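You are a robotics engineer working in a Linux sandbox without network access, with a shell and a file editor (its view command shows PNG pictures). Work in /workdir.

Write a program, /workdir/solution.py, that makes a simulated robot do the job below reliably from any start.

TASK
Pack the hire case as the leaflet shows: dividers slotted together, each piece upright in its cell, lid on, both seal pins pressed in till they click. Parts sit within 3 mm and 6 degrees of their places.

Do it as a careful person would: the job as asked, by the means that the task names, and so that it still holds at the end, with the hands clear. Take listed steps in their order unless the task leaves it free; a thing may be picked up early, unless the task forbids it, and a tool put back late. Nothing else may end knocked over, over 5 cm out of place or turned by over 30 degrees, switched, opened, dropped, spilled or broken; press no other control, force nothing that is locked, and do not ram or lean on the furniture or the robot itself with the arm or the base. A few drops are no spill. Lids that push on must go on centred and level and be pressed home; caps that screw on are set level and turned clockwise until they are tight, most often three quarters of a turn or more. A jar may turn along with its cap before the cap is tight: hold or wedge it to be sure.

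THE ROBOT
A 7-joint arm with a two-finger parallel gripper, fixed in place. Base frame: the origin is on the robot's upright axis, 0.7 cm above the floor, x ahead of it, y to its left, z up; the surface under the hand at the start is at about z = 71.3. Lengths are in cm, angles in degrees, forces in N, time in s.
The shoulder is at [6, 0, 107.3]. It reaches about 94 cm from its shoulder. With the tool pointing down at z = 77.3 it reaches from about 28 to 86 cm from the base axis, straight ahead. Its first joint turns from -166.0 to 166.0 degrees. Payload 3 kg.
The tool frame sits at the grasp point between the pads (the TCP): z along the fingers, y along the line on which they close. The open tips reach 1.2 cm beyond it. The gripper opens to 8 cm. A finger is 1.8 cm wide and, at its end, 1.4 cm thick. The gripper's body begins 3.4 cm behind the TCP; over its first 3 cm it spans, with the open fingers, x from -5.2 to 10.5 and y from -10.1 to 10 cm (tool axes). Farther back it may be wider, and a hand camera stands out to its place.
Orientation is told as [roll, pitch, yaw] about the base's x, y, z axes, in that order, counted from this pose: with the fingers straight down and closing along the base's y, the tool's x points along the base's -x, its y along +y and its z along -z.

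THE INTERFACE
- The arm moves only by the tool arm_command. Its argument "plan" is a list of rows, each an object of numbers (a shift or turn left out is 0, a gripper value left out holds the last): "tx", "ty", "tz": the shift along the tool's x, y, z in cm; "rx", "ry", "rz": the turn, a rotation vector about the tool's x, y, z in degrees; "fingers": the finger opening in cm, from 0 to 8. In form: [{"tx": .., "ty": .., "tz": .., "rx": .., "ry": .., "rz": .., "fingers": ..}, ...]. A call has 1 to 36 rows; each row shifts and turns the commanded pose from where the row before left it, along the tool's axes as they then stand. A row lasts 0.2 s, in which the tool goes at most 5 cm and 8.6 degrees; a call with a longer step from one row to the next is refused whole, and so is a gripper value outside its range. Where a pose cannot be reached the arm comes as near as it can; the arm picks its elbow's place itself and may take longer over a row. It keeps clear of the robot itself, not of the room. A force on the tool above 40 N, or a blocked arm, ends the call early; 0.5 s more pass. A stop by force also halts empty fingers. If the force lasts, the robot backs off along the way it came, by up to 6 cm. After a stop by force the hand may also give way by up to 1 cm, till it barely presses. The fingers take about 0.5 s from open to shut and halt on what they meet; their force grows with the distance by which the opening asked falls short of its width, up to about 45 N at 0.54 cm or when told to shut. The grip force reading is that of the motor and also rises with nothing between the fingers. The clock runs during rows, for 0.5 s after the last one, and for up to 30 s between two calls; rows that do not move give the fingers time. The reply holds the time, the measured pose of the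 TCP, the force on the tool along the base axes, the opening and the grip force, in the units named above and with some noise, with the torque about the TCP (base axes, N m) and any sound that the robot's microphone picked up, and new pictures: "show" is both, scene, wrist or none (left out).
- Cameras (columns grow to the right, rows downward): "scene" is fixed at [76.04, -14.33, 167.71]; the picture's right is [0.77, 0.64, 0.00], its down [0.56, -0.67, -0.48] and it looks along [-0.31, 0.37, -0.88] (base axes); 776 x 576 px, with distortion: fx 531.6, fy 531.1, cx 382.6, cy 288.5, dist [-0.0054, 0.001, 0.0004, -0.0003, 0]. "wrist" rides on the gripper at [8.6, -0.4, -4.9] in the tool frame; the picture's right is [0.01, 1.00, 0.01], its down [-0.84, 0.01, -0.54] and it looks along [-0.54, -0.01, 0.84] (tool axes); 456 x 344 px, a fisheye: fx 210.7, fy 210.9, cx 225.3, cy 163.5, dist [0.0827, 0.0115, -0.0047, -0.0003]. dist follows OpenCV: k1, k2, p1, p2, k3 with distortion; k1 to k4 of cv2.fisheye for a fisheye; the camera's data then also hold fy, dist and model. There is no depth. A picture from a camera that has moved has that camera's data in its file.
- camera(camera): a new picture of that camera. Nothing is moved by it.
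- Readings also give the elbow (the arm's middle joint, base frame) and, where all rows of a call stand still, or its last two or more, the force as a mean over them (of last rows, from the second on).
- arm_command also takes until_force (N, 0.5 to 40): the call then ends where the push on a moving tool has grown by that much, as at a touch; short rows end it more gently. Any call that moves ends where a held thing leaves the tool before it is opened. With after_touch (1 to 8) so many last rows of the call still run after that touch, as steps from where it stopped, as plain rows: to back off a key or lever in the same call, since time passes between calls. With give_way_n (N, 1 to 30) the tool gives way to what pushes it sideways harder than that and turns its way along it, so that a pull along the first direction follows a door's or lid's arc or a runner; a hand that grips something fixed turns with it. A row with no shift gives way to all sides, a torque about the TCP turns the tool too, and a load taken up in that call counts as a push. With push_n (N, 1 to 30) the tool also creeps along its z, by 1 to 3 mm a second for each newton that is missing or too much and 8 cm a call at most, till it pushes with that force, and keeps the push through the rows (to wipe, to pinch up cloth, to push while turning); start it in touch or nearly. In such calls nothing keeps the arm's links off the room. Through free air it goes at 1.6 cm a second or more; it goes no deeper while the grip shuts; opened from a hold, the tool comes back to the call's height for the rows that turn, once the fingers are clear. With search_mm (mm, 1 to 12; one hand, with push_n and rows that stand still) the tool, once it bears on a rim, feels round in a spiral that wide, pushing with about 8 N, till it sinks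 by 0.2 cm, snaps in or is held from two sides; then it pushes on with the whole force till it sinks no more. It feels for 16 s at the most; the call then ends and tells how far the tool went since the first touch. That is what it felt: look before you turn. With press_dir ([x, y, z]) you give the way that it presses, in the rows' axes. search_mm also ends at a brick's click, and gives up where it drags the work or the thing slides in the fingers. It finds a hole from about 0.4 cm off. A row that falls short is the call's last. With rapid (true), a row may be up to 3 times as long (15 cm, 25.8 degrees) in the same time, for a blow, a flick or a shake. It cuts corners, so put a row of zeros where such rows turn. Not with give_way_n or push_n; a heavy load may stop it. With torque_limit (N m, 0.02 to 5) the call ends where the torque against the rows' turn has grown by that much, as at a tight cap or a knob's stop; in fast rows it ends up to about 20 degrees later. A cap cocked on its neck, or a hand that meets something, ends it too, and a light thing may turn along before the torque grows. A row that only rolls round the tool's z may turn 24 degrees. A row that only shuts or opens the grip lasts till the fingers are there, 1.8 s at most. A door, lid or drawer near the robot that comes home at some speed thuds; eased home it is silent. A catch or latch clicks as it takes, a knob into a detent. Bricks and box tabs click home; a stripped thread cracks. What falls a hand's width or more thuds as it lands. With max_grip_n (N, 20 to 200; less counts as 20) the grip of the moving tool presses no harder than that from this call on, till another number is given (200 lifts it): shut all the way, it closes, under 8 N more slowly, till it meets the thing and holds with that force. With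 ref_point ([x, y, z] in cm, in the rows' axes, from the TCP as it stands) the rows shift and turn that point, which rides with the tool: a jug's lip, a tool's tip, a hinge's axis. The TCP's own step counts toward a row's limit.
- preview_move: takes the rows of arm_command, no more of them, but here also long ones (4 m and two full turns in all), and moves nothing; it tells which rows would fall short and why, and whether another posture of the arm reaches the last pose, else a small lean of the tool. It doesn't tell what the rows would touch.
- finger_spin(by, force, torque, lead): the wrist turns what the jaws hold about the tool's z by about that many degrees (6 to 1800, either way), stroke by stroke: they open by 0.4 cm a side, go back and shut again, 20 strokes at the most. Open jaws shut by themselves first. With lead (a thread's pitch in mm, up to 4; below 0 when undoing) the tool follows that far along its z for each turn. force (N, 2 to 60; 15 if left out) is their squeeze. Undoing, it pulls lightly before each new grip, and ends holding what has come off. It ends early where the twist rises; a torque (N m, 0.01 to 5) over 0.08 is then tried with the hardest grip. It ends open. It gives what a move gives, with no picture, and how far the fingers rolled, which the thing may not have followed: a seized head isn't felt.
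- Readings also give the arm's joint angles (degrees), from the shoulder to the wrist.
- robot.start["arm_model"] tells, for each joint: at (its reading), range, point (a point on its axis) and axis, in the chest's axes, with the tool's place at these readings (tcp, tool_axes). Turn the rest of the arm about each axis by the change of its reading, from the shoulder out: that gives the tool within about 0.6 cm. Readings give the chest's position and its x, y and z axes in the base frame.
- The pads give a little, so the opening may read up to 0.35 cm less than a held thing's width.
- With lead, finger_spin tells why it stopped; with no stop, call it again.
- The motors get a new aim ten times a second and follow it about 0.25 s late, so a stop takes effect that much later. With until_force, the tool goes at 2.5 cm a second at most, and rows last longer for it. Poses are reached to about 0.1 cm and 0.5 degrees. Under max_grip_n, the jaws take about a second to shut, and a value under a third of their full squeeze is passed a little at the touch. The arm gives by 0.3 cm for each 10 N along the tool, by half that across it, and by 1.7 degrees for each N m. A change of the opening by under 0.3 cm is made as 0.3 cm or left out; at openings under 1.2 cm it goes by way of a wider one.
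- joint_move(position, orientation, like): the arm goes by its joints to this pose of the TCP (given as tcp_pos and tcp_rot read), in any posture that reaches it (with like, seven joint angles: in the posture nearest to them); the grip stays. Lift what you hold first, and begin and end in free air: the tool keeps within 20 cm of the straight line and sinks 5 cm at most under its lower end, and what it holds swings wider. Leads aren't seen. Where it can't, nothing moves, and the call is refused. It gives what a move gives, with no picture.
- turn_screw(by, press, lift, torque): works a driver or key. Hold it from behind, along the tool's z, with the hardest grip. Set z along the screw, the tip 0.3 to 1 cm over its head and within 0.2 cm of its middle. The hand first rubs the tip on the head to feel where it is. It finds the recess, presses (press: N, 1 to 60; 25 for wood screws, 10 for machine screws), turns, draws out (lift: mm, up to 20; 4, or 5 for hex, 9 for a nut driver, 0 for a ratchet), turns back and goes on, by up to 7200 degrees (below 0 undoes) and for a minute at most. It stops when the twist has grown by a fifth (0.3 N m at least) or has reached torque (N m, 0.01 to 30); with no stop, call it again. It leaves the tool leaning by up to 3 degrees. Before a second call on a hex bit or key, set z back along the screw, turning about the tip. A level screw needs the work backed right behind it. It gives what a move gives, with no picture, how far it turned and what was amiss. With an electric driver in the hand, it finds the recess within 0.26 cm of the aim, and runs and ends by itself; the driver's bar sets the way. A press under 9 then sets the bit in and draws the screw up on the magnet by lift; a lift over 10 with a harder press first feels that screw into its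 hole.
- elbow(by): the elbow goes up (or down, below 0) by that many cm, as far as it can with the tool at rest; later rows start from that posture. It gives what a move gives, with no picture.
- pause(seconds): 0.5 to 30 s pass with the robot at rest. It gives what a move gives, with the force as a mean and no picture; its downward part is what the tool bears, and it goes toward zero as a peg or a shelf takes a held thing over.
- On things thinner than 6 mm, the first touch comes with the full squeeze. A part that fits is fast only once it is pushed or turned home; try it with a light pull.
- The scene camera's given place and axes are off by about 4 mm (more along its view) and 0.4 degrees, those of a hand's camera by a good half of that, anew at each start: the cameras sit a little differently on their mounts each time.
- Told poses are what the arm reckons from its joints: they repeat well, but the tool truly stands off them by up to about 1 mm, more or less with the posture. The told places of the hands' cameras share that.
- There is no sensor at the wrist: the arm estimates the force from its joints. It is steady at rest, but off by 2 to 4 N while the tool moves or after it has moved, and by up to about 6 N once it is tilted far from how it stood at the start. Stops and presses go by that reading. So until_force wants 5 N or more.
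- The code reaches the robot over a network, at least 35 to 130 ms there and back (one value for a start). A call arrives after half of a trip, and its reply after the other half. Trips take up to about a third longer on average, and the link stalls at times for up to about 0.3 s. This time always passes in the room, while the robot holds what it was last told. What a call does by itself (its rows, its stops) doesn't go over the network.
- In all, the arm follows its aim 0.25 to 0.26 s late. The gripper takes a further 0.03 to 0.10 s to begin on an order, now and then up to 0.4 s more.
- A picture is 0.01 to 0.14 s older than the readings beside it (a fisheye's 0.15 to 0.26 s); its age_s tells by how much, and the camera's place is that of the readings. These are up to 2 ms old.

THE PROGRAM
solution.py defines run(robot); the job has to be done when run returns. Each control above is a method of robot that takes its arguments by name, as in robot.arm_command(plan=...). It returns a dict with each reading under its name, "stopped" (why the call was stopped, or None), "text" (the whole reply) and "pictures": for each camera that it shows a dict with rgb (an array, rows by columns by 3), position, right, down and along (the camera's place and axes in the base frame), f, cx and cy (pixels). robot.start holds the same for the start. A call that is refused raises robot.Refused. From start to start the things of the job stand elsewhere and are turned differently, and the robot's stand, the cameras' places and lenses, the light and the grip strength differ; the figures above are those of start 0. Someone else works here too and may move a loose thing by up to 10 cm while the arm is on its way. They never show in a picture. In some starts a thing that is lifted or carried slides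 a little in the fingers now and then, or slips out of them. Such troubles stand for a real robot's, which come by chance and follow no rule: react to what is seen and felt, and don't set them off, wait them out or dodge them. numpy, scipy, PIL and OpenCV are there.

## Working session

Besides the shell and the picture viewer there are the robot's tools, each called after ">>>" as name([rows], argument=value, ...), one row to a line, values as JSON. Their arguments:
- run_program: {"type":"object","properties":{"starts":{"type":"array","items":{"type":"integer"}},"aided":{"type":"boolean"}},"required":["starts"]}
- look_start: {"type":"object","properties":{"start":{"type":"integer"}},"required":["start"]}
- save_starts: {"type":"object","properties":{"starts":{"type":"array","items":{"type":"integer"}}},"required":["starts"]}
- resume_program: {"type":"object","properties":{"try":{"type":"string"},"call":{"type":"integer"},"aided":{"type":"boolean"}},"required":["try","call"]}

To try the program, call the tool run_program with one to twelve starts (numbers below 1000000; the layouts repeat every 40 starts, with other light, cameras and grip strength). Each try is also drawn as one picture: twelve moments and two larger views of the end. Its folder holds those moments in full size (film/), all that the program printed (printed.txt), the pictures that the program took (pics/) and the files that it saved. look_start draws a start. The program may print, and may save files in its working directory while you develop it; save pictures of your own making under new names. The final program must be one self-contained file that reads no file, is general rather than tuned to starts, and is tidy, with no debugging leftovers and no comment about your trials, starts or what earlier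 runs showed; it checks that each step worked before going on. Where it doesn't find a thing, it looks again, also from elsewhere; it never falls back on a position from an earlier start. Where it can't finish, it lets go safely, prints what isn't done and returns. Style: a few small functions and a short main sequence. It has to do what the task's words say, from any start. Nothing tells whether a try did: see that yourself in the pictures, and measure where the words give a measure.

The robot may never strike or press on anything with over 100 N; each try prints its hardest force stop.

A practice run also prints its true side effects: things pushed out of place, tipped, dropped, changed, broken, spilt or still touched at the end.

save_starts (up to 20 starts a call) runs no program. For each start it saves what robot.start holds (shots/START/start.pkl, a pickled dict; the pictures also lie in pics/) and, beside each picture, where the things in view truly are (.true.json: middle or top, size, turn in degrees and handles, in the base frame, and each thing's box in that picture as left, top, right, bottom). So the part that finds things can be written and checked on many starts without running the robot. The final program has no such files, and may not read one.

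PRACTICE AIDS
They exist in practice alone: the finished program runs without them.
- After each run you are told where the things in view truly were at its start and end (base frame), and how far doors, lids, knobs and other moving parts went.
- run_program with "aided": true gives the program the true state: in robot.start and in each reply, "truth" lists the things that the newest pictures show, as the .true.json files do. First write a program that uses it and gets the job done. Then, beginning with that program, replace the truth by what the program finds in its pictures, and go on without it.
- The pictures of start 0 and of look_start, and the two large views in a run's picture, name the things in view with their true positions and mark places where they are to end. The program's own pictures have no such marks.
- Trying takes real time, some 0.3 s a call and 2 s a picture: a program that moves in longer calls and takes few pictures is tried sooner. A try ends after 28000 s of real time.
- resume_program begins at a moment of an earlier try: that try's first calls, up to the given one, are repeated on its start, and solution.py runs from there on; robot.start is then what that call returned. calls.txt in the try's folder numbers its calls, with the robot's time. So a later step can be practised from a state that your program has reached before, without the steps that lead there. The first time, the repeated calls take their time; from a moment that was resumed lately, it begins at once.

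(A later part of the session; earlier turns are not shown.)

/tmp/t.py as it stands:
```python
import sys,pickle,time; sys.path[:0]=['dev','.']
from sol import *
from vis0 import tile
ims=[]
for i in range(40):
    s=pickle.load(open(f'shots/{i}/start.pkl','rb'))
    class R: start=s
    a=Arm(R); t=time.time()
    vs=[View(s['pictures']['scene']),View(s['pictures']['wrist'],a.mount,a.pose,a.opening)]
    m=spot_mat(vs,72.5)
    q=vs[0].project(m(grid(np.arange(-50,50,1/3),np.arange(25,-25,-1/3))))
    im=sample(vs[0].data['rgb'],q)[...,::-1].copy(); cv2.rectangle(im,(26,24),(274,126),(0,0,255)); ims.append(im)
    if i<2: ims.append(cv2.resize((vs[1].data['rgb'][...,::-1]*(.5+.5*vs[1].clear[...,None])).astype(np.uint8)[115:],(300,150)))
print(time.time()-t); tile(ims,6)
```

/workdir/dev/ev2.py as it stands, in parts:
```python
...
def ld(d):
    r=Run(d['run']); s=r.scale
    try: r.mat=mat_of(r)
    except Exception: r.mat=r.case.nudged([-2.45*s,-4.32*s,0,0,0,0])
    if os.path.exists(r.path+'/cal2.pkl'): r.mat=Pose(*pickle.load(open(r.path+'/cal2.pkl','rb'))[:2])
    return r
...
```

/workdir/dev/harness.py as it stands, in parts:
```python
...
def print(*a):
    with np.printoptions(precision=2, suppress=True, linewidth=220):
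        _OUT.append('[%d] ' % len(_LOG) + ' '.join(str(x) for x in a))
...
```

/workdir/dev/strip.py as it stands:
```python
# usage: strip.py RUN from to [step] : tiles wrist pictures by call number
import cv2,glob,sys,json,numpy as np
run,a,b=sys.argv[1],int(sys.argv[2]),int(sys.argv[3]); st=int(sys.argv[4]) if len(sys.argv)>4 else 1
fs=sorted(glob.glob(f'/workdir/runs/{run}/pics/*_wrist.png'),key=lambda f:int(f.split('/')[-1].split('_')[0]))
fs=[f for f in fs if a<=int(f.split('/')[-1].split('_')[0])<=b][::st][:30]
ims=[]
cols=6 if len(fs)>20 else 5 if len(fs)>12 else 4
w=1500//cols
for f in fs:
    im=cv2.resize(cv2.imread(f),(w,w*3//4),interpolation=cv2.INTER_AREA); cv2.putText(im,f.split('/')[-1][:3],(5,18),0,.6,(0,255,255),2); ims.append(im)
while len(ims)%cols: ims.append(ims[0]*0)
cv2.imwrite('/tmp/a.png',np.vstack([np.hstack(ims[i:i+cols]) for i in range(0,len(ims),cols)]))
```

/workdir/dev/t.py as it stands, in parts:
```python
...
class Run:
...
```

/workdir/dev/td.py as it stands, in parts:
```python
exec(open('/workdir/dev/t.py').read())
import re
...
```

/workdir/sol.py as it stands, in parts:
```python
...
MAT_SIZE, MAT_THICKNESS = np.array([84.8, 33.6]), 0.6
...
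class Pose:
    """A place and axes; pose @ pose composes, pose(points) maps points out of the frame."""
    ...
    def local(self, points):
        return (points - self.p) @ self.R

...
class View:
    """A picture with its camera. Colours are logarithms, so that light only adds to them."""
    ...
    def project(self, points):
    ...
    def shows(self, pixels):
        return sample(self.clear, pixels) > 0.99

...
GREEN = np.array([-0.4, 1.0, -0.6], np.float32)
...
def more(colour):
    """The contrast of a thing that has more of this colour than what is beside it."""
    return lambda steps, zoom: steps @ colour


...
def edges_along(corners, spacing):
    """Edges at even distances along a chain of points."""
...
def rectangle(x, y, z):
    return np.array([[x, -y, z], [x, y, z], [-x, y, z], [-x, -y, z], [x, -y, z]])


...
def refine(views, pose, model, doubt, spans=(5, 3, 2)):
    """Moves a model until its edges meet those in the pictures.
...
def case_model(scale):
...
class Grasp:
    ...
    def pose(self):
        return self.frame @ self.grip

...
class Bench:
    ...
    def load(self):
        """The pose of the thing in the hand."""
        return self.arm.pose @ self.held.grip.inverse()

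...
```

View /tmp/a.png

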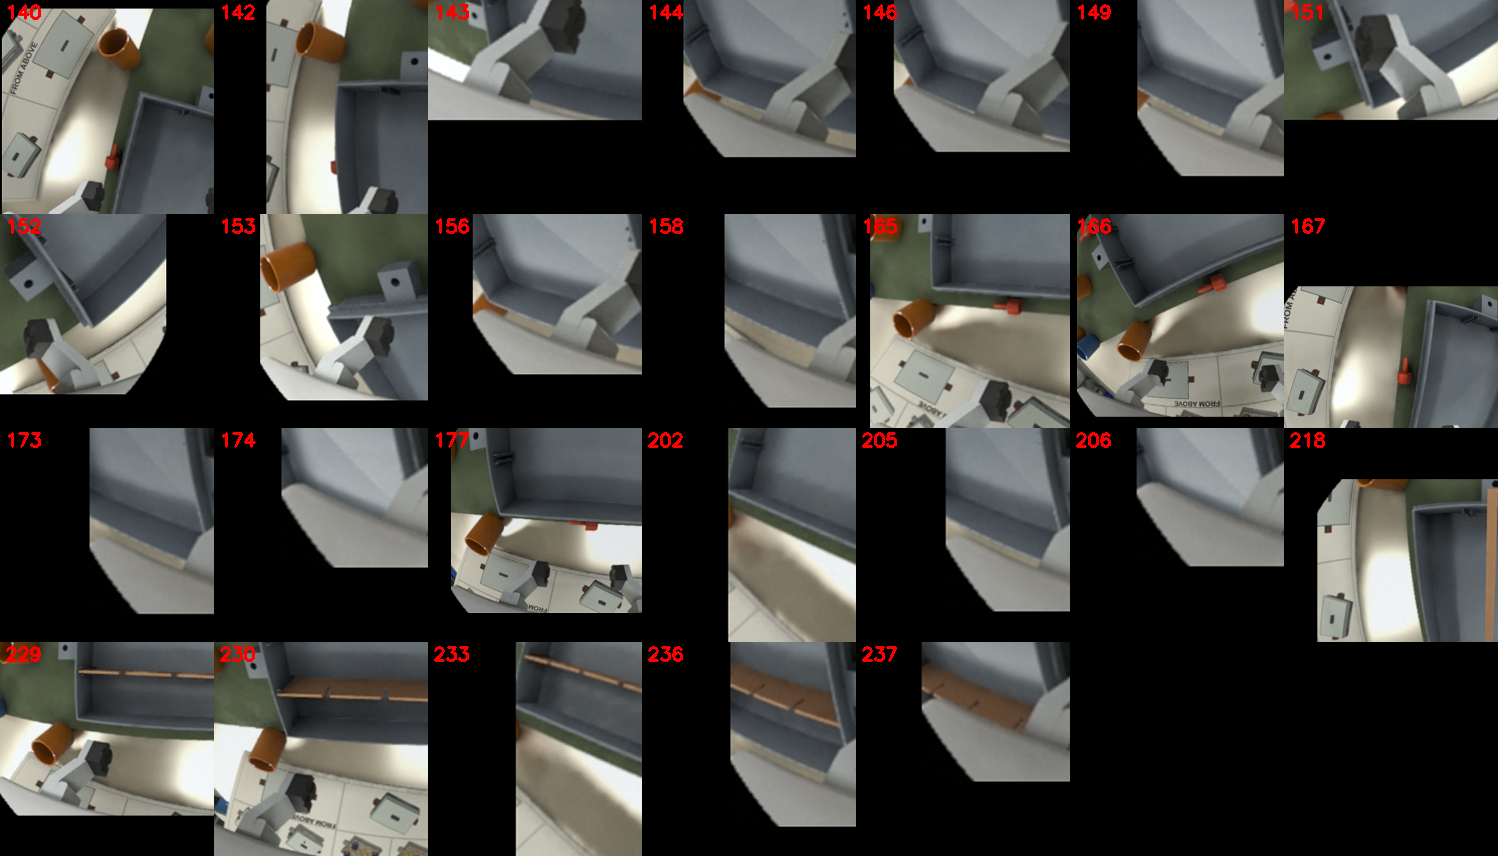

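```bash
cd /workdir && rm -f /tmp/a.png; cat > /tmp/m.py <<'E'
exec(open('/workdir/dev/t.py').read())
r=Run('053_start145'); case=r.case; sc=r.scale; mount=r.mount
a=pickle.load(open(r.path+'/cal2.pkl','rb')); mat=Pose(*a[:2])
fs=sorted(glob.glob('/workdir/runs/052_start145/pics/*_wrist.png'),key=lambda f:int(f.split('/')[-1].split('_')[0]))
edges=edges_along(rectangle(*sc*MAT_SIZE/2,0),1.5)
for f in fs:
    n=int(f.split('/')[-1].split('_')[0])
    if not (160<=n<=345): continue
    d=json.load(open(f[:-4]+'.json')); d['rgb']=cv2.imread(f)[...,::-1].copy(); v=View(d,mount)
    if not v.shows(v.project(case([0,0,4]))) : continue
    fit=refine([v],case,case_model(sc),(1,1,0,0,0,3),(12,8,5,3,2))
    m=refine([v],mat,lambda *_:[(edges,more(GREEN))],(1,1,0,0,0,2),(10,6,3))
    if fit.support>.55: print(n,'case',case.local(fit.pose.p)[:2].round(2),round(fit.pose.yaw-case.yaw,1),'mat',mat.local(m.pose.p)[:2].round(2),round(m.pose.yaw-mat.yaw,1),round(m.support,2))
E
python3 /tmp/m.py; sed -n 228,345p runs/052_start145/calls.txt | awk '{d=$2-p; p=$2; printf "%s:%.0f ", $1, d}'; python3 dev/strip.py 052_start145 238 330 2
```

```text
165 case [0.01 0.09] 0.1 mat [ 0.   -0.13] 0.2 0.43
167 case [-0.04 -0.03] -0.1 mat [-0.   -0.09] 0.1 0.51
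177 case [-0.04  0.01] 0.0 mat [ 0.   -0.18] 0.2 0.65
202 case [0.02 0.14] 0.0 mat [ 0.64 -0.13] 0.2 0.61
218 case [-0.06 -0.04] 0.0 mat [ 0.02 -0.22] 0.1 0.21
229 case [ 0.   -0.01] -0.0 mat [-0.31 -0.24] 0.2 0.47
230 case [0.04 0.05] -0.0 mat [-0.   -0.34] 0.3 0.18
233 case [0.08 0.15] -0.0 mat [ 0.64 -0.14] 0.2 0.61
236 case [0.02 0.12] 0.3 mat [0.52 0.15] 0.2 0.35
248 case [-0.01 -0.03] -0.1 mat [ 0.02 -0.21] 0.1 0.2
260 case [ 0.06 -0.04] 0.1 mat [-0.01  0.25] 0.2 0.23
261 case [ 0.11 -0.  ] 0.0 mat [ 0.03 -0.25] -0.2 0.18
263 case [0.14 0.16] 0.0 mat [ 0.66 -0.1 ] 0.3 0.61
266 case [0.07 0.11] 0.2 mat [0.5  0.15] 0.2 0.36
269 case [-0.7   0.07] -0.1 mat [ 0.45 -0.13] 0.2 0.68
279 case [0.1  0.01] 0.0 mat [-0.02 -0.34] 0.2 0.2
290 case [0.12 0.04] 0.0 mat [ 0.03 -0.23] 0.4 0.29
292 case [0.12 0.05] -0.0 mat [ 0.72 -0.18] -0.1 0.24
294 case [0.12 0.22] -0.0 mat [ 0.63 -0.14] 0.2 0.61
297 case [0.08 0.16] 0.2 mat [0.52 0.11] 0.1 0.46
299 case [-0.71  0.15] -0.1 mat [ 0.44 -0.14] 0.2 0.8
313 case [-0.47 -0.91] 1.0 mat [-0.16 -1.25] 1.3 0.3
314 case [-0.45 -0.92] 0.9 mat [ 0.48 -1.26] 0.9 0.22
315 case [-0.45 -0.9 ] 1.1 mat [-0.49 -1.12] 0.9 0.33
316 case [-0.43 -0.94] 1.0 mat [ 0.16 -1.26] 1.2 0.38
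317 case [-0.51 -0.85] 0.9 mat [-0.08 -0.88] 1.2 0.29
318 case [-0.55 -0.93] 1.1 mat [ 0.38 -0.29] -0.8 0.2
319 case [-0.51 -1.  ] 1.0 mat [-0.39 -1.19] 1.3 0.54
322 case [-0.42 -0.91] 1.0 mat [-0.49 -1.27] 1.2 0.65
323 case [-0.48 -0.89] 1.0 mat [ 0.03 -1.23] 1.3 0.55
326 case [-0.32 -0.95] 1.1 mat [-0.34 -0.99] 1.3 0.27
330 case [-0.33 -0.92] 1.1 mat [-0.34 -1.  ] 1.3 0.29
336 case [-0.44 -1.02] 1.1 mat [-0.42 -1.07] 1.3 0.37
340 case [-0.33 -0.92] 1.1 mat [-0.37 -0.98] 1.3 0.26
343 case [-0.28 -0.87] 1.1 mat [-0.39 -0.94] 1.2 0.26
344 case [-0.41 -0.88] 1.0 mat [ 0.5  -1.22] 1.3 0.33
345 case [-0.46 -0.92] 1.0 mat [-0.03 -1.26] 1.7 0.28
228:883 229:3 230:0 231:2 232:4 233:1 234:1 235:2 236:2 237:1 238:1 239:1 240:2 241:1 242:2 243:5 244:2 245:3 246:4 247:4 248:2 249:5 250:2 251:2 252:2 253:5 254:2 255:2 256:2 257:2 258:2 259:1 260:2 261:2 262:2 263:1 264:3 265:2 266:5 267:5 268:4 269:3 270:3 271:3 272:2 273:2 274:3 275:9 276:4 277:4 278:17 279:4 280:4 281:6 282:2 283:2 284:2 285:3 286:3 287:11 288:4 289:4 290:22 291:4 292:4 293:4 294:2 295:2 296:2 297:2 298:2 299:2 300:2 301:2 302:2 303:3 304:2 305:7 306:5 307:5 308:11 309:3 310:6 311:6 312:6 313:6 314:6 315:5 316:6 317:4 318:3 319:6 320:3 321:4 322:4 323:2 324:5 325:2 326:2 327:2 328:5 329:2 330:2 331:2 332:2 333:2 334:0 335:2 336:5 337:2 338:1 339:2 340:2 341:1 342:2 343:1 344:4 345:2 
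```

View /tmp/a.png

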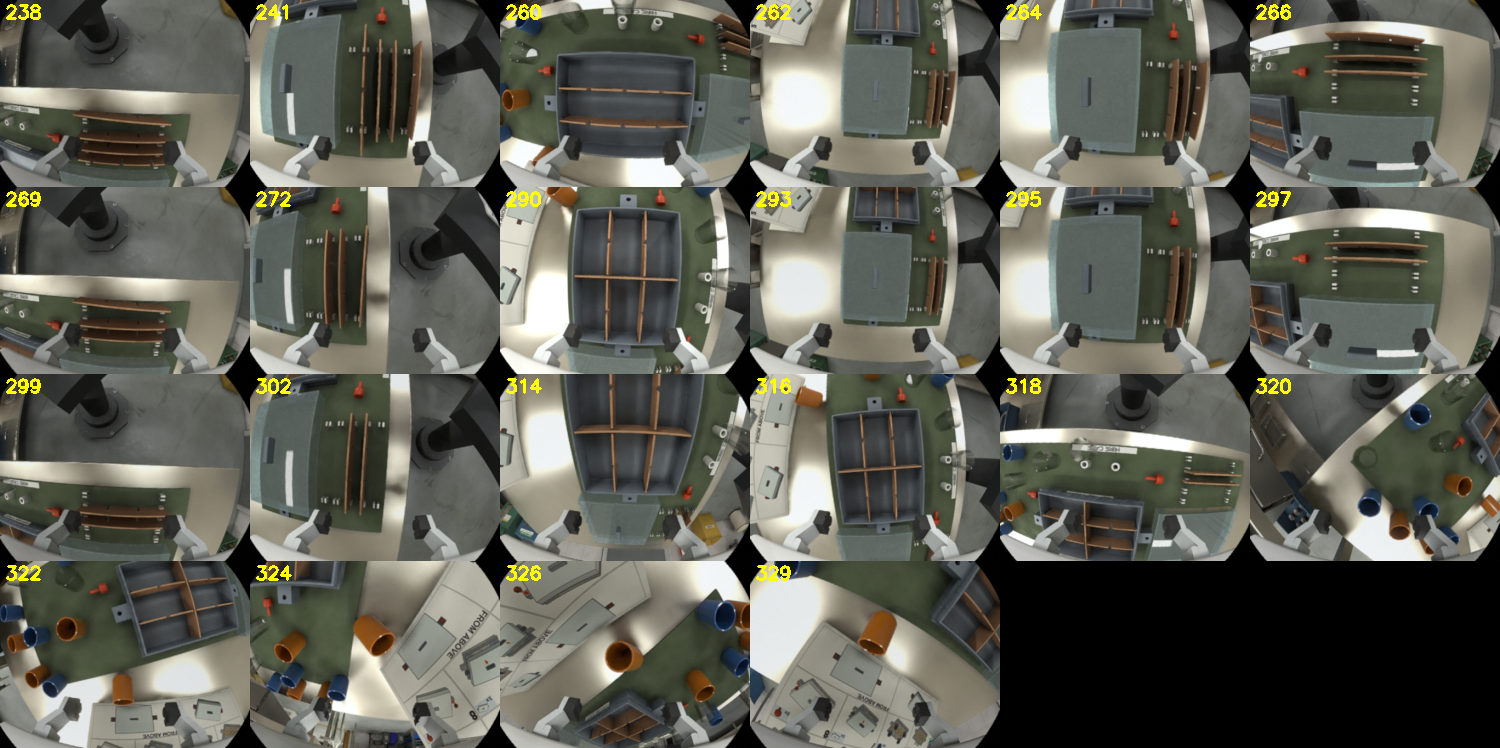

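```bash
cd /workdir; ls runs/052_start145/pics | grep "wrist.png" | cut -d_ -f1 | sort -n | awk '$1>268 && $1<318' | tr '\n' ' '; sed -n 300,314p runs/052_start145/calls.txt | tr '\n' ';'; cat > /tmp/s.py <<'E'
import pickle,glob,numpy as np
for run in ('032_start54','012_start0','036_start70','042_start108','045_start92','045_start120'):
    L=pickle.load(open(f'/workdir/runs/{run}/log.pkl','rb'))
    for i,(n,kw,o,st) in enumerate(L):
        if o.get('stopped') and 'asked' not in o['stopped'] and ('close_on' in st or 'grip' in st):
            print(run,i,[round(r.get('fingers',-1),2) for r in kw['plan']],'before w',L[i-1][2].get('width'),L[i-1][2].get('ft_force'),'after w',o['width'],o['grasp_force'],o['ft_force'],'dp',np.round(np.subtract(o['tcp_pos'],L[i-1][2]['tcp_pos']),2),'dt',round(o['clock']-L[i-1][2]['clock'],2))
            print('   ',o['text'][:330].replace('\n',' | '))
E
python3 /tmp/s.py
```

```text
269 271 272 279 290 292 293 294 295 296 297 298 299 301 302 313 314 315 316 317 300 1129.6 s arm_command;301 1132.0 s arm_command;302 1134.5 s arm_command;303 1137.3 s arm_command;304 1139.8 s arm_command;305 1146.4 s arm_command;306 1151.0 s arm_command;307 1155.7 s arm_command;308 1166.6 s arm_command;309 1169.2 s arm_command;310 1175.1 s arm_command;311 1181.3 s arm_command;312 1187.1 s arm_command;313 1193.2 s arm_command;314 1199.0 s arm_command;032_start54 46 [0.35, 0.35, 0.35, 0.03, 0.03, 0.03] before w 0.97 [-0.4, 0.1, 0.8] after w 1.87 0.6 [-0.8, 4.4, 4.7] dp [1.12 3.78 3.58] dt 1.4
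    clock: 168.8 | tcp_pos: [27.14, 50.88, 78.45] | tcp_rot: [-5.6, -4.1, 131.1] | ft_force: [-0.8, 4.4, 4.7] | mean force: [-0.85, 0.58, 2.58] | wrist_torque: [-0.16, -0.28, 0.0] | width: 1.87 | grasp_force: 0.6 | joint angles: [42.1, 31.8, 21.1, 128.6, -31.7, 17.1, -41.2] | elbow: [21.2, 17.8, 130.1] | joints allow a turn about the tool's z of: [230.
012_start0 24 [0.0, -1, -1] before w 0.7 [-0.4, 2.0, 1.2] after w 0.23 45.1 [1.0, 1.7, 0.3] dp [ 0.   -0.03  0.04] dt 1.1
    clock: 71.6 | tcp_pos: [15.49, 44.75, 75.11] | tcp_rot: [0.2, -0.1, 134.9] | ft_force: [1.0, 1.7, 0.3] | mean force: [0.05, 1.16, 2.62] | wrist_torque: [0.06, 0.09, 0.02] | width: 0.23 | grasp_force: 45.1 | joint angles: [76.9, 26.5, 0.9, 142.4, -1.0, 11.2, -56.3] | elbow: [10.79, 21.01, 131.92] | joints allow a turn about the tool's z of: [210.0, 
036_start70 105 [0.35, 0.35, 0.35, 0.03, 0.03, 0.03] before w 0.97 [1.7, 0.1, 0.1] after w 0.21 32.2 [1.5, -3.6, 15.0] dp [0.17 0.11 0.61] dt 1.5
    clock: 310.4 | tcp_pos: [19.93, 54.55, 75.73] | tcp_rot: [-0.4, 2.9, 131.2] | ft_force: [1.5, -3.6, 15.0] | mean force: [2.33, -0.4, 3.16] | wrist_torque: [-0.16, -0.18, -0.12] | width: 0.21 | grasp_force: 32.2 | joint angles: [67.8, 35.5, 7.2, 120.6, -15.6, 26.2, -43.3] | elbow: [14.5, 23.61, 128.29] | joints allow a turn about the tool's z of: [2
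042_start108 99 [0.35, 0.35, 0.35, 0.03, 0.03, 0.03] before w 1.01 [-1.2, -0.2, -0.8] after w 0.36 0.0 [-0.9, 0.0, -1.0] dp [ 0.01 -0.01  0.02] dt 1.9
    clock: 285.4 | tcp_pos: [11.79, 49.19, 76.43] | tcp_rot: [-0.1, 2.9, 135.3] | ft_force: [-0.9, 0.0, -1.0] | mean force: [-1.14, -0.42, -0.26] | wrist_torque: [-0.33, -0.19, 0.01] | width: 0.36 | grasp_force: 0.0 | joint angles: [101.1, 28.7, -14.8, 134.6, 14.4, 19.9, -61.0] | elbow: [3.78, 22.19, 131.22] | joints allow a turn about the tool's z of:
045_start92 162 [0.95, 0.35, 0.35, 0.35, 0.03, 0.03, 0.03] before w 1.59 [0.8, 0.6, 0.7] after w 0.38 0.1 [0.6, 1.5, 1.0] dp [-0.03 -0.03 -0.03] dt 1.9
    clock: 437.2 | tcp_pos: [28.85, 50.83, 74.99] | tcp_rot: [-0.2, 3.0, 128.9] | ft_force: [0.6, 1.5, 1.0] | mean force: [0.88, 0.3, 1.47] | wrist_torque: [-0.18, 0.14, 0.05] | width: 0.38 | grasp_force: 0.1 | joint angles: [40.8, 39.1, 22.9, 119.9, -36.8, 29.3, -36.6] | elbow: [23.49, 19.3, 127.0] | joints allow a turn about the tool's z of: [220.0, 
045_start120 39 [3.0, 2.4, 1.8, 1.2, 1.2, 1.2, 0.88, 0.36, 0.36, 0.36] before w 3.54 [-0.1, -0.1, 2.4] after w 1.29 18.7 [0.2, 0.8, 1.0] dp [ 0.06  0.   -0.09] dt 2.0
    clock: 145.5 | tcp_pos: [26.36, 53.36, 76.94] | tcp_rot: [0.2, 2.8, 138.4] | ft_force: [0.2, 0.8, 1.0] | mean force: [0.64, 0.35, 2.87] | wrist_torque: [-0.2, 0.06, -0.13] | width: 1.29 | grasp_force: 18.7 | joint angles: [70.9, 34.2, -1.5, 119.9, -3.8, 27.1, -65.4] | elbow: [14.31, 23.2, 128.81] | joints allow a turn about the tool's z of: [220.0,
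```

```bash
cd /workdir && cat > solution.py <<'E'
def run(robot):
    print(robot.start["text"][:1100])
E
```

```text
(no output)
```

>>> resume_program(try="052_start145", call=307, aided=true)

```text
start 145: the program ran to its end; ended at 1156 s after 0 calls; force stops 0; side effects: none; picture: runs/054_start145/film.png
truly, at the start (base frame, cm): long divider middle [27.9, 50.0, 74.7], turned 129.0 degrees; long divider middle [30.0, 51.7, 74.7], turned 129.0 degrees; short divider middle [20.9, 43.9, 74.7], turned 125.0 degrees; short divider middle [23.8, 46.7, 74.7], turned 129.0 degrees; short divider middle [25.9, 48.4, 74.7], turned 129.0 degrees; shot glass middle [62.3, 9.2, 75.7], turned -14.0 degrees; shot glass middle [64.5, -7.5, 75.7], turned -69.0 degrees; shot glass middle [49.9, 14.8, 75.7], turned 155.0 degrees; shot glass middle [41.6, 20.4, 75.7], turned -24.0 degrees; votive glass middle [80.7, -1.3, 75.4], turned -59.0 degrees; votive glass middle [72.3, 13.4, 75.6], turned 104.0 degrees; votive glass middle [79.4, 28.0, 75.4], turned -1.0 degrees; votive glass middle [87.5, 6.8, 75.6], turned 149.0 degrees; sauce pot middle [76.9, 4.7, 75.5], turned 46.0 degrees; sauce pot middle [73.9, -7.4, 75.2], turned -21.0 degrees; sauce pot middle [56.6, 3.6, 75.5], turned 169.0 degrees
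truly, at the end (base frame, cm): long divider middle [53.2, 31.2, 75.0], turned 130.0 degrees; long divider middle [57.9, 35.1, 75.0], turned 130.0 degrees; short divider middle [55.6, 33.2, 75.0], turned 40.0 degrees; short divider middle [22.6, 46.0, 75.4], turned 131.0 degrees; short divider middle [24.5, 47.5, 74.7], turned 130.0 degrees; shot glass middle [61.6, 9.1, 75.7], turned -13.0 degrees; shot glass middle [64.1, -7.6, 75.7], turned -68.0 degrees; shot glass middle [49.1, 14.5, 75.7], turned 156.0 degrees; shot glass middle [40.7, 20.0, 75.7], turned -23.0 degrees; votive glass middle [80.2, -1.1, 75.4], turned -57.0 degrees; votive glass middle [71.4, 13.6, 75.6], turned 105.0 degrees; votive glass middle [80.1, 28.8, 75.7], turned -10.0 degrees; votive glass middle [86.8, 7.2, 75.6], turned 150.0 degrees; sauce pot middle [76.2, 4.9, 75.5], turned 47.0 degrees; sauce pot middle [73.7, -7.3, 75.2], turned -19.0 degrees; sauce pot middle [56.0, 3.5, 75.5], turned 170.0 degrees
clock: 1155.7
tcp_pos: [55.1, 33.1, 94.56]
tcp_rot: [0.0, 9.9, -176.3]
ft_force: [1.4, 0.5, -0.3]
mean force: [1.27, 0.33, -0.33]
wrist_torque: [0.04, 0.14, 0.2]
width: 8.02
grasp_force: 0.1
joint angles: [81.3, 19.3, -47.1, 123.5, 15.0, 35.6, -158.5]
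elbow: [14.4, 14.71, 135.29]
joints allow a turn about the tool's z of: [310.0, -60.0]
chest position: [-0.0, 0.01, 107.32]
chest axes: [[1.0, 0.0, 0.0], [0.0, 1.0, 0.0], [0.0, 0.0, 1.0]]
```

>>> resume_program(try="052_start145", call=258, aided=true)

```text
start 145: the program ran to its end; ended at 954 s after 0 calls; force stops 0; side effects: hc short1 is still touched; hc short2 is still touched; picture: runs/055_start145/film.png
truly, at the start (base frame, cm): long divider middle [27.9, 50.0, 74.7], turned 129.0 degrees; long divider middle [30.0, 51.7, 74.7], turned 129.0 degrees; short divider middle [20.9, 43.9, 74.7], turned 125.0 degrees; short divider middle [23.8, 46.7, 74.7], turned 129.0 degrees; short divider middle [25.9, 48.4, 74.7], turned 129.0 degrees; shot glass middle [62.3, 9.2, 75.7], turned -14.0 degrees; shot glass middle [64.5, -7.5, 75.7], turned -69.0 degrees; shot glass middle [49.9, 14.8, 75.7], turned 155.0 degrees; shot glass middle [41.6, 20.4, 75.7], turned -24.0 degrees; votive glass middle [80.7, -1.3, 75.4], turned -59.0 degrees; votive glass middle [72.3, 13.4, 75.6], turned 104.0 degrees; votive glass middle [79.4, 28.0, 75.4], turned -1.0 degrees; votive glass middle [87.5, 6.8, 75.6], turned 149.0 degrees; sauce pot middle [76.9, 4.7, 75.5], turned 46.0 degrees; sauce pot middle [73.9, -7.4, 75.2], turned -21.0 degrees; sauce pot middle [56.6, 3.6, 75.5], turned 169.0 degrees
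truly, at the end (base frame, cm): long divider middle [54.0, 31.3, 75.0], turned 129.0 degrees; long divider middle [58.7, 35.1, 75.0], turned 129.0 degrees; short divider middle [56.4, 33.2, 75.0], turned 39.0 degrees; short divider middle [24.0, 46.7, 74.7], turned 135.0 degrees; short divider middle [25.3, 47.7, 74.8], turned 129.0 degrees; shot glass middle [62.2, 9.0, 75.7], turned -13.0 degrees; shot glass middle [64.5, -7.7, 75.7], turned -69.0 degrees; shot glass middle [49.7, 14.6, 75.7], turned 155.0 degrees; votive glass middle [80.6, -1.3, 75.4], turned -58.0 degrees; votive glass middle [72.0, 13.4, 75.6], turned 104.0 degrees; votive glass middle [79.2, 28.1, 75.4], turned -3.0 degrees; votive glass middle [87.3, 6.9, 75.6], turned 149.0 degrees; sauce pot middle [76.8, 4.6, 75.5], turned 46.0 degrees; sauce pot middle [73.9, -7.4, 75.2], turned -20.0 degrees; sauce pot middle [56.5, 3.4, 75.5], turned 170.0 degrees; sauce pot middle [87.2, 12.6, 75.5], turned -72.0 degrees
clock: 954.3
tcp_pos: [24.66, 47.05, 76.6]
tcp_rot: [-1.3, 2.5, 128.9]
ft_force: [19.3, 4.3, 6.9]
mean force: [6.26, 2.53, 2.35]
wrist_torque: [0.5, -0.18, 0.28]
width: 1.86
grasp_force: 35.2
joint angles: [87.4, 29.4, -15.8, 133.6, 15.2, 18.9, -69.8]
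elbow: [9.3, 22.31, 130.89]
joints allow a turn about the tool's z of: [220.0, -190.0]
chest position: [0.03, 0.01, 107.32]
chest axes: [[1.0, 0.0, -0.0003], [0.0, 1.0, 0.0], [0.0003, 0.0, 1.0]]
```

>>> resume_program(try="052_start145", call=259, aided=true)

```text
start 145: the program ran to its end; ended at 956 s after 0 calls; force stops 0; side effects: hc short1 is still touched; hc short2 is still touched; hc long1 does not stay where it was left; hc short0 does not stay where it was left; hc short2 does not stay where it was left; hc case does not stay where it was left; picture: runs/056_start145/film.png
truly, at the start (base frame, cm): long divider middle [27.9, 50.0, 74.7], turned 129.0 degrees; long divider middle [30.0, 51.7, 74.7], turned 129.0 degrees; short divider middle [20.9, 43.9, 74.7], turned 125.0 degrees; short divider middle [23.8, 46.7, 74.7], turned 129.0 degrees; short divider middle [25.9, 48.4, 74.7], turned 129.0 degrees; shot glass middle [62.3, 9.2, 75.7], turned -14.0 degrees; shot glass middle [64.5, -7.5, 75.7], turned -69.0 degrees; shot glass middle [49.9, 14.8, 75.7], turned 155.0 degrees; shot glass middle [41.6, 20.4, 75.7], turned -24.0 degrees; votive glass middle [80.7, -1.3, 75.4], turned -59.0 degrees; votive glass middle [72.3, 13.4, 75.6], turned 104.0 degrees; votive glass middle [79.4, 28.0, 75.4], turned -1.0 degrees; votive glass middle [87.5, 6.8, 75.6], turned 149.0 degrees; sauce pot middle [76.9, 4.7, 75.5], turned 46.0 degrees; sauce pot middle [73.9, -7.4, 75.2], turned -21.0 degrees; sauce pot middle [56.6, 3.6, 75.5], turned 169.0 degrees
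truly, at the end (base frame, cm): long divider middle [53.5, 30.9, 78.8], turned 130.0 degrees; long divider middle [58.2, 34.8, 78.8], turned 130.0 degrees; short divider middle [55.8, 32.8, 78.8], turned 40.0 degrees; short divider middle [23.3, 46.0, 81.6], turned 136.0 degrees; short divider middle [24.7, 47.0, 81.5], turned 130.0 degrees; shot glass middle [61.9, 8.8, 77.4], turned -13.0 degrees; shot glass middle [64.4, -7.9, 76.1], turned -68.0 degrees; votive glass middle [80.3, -1.1, 75.4], turned -57.0 degrees; votive glass middle [71.7, 13.2, 77.0], turned 105.0 degrees; votive glass middle [80.1, 28.8, 75.7], turned -10.0 degrees; votive glass middle [87.0, 7.0, 75.7], turned 150.0 degrees; sauce pot middle [76.5, 4.6, 76.0], turned 47.0 degrees; sauce pot middle [73.7, -7.4, 75.2], turned -19.0 degrees; sauce pot middle [56.3, 3.1, 77.1], turned 171.0 degrees; sauce pot middle [86.8, 12.6, 76.0], turned -71.0 degrees; case lid middle [39.3, 56.8, 82.2], turned 130.0 degrees
clock: 955.7
tcp_pos: [24.08, 46.25, 83.59]
tcp_rot: [0.1, 3.7, 129.4]
ft_force: [7.9, -1.7, -23.0]
wrist_torque: [-0.01, -0.26, 0.33]
width: 1.86
grasp_force: 35.1
joint angles: [93.8, 18.2, -23.2, 136.6, 8.3, 28.9, -65.2]
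elbow: [8.09, 17.21, 135.01]
joints allow a turn about the tool's z of: [200.0, -160.0]
chest position: [0.03, 0.04, 107.32]
chest axes: [[1.0, 0.0, -0.0003], [0.0, 1.0, -0.0003], [0.0003, 0.0003, 1.0]]
```

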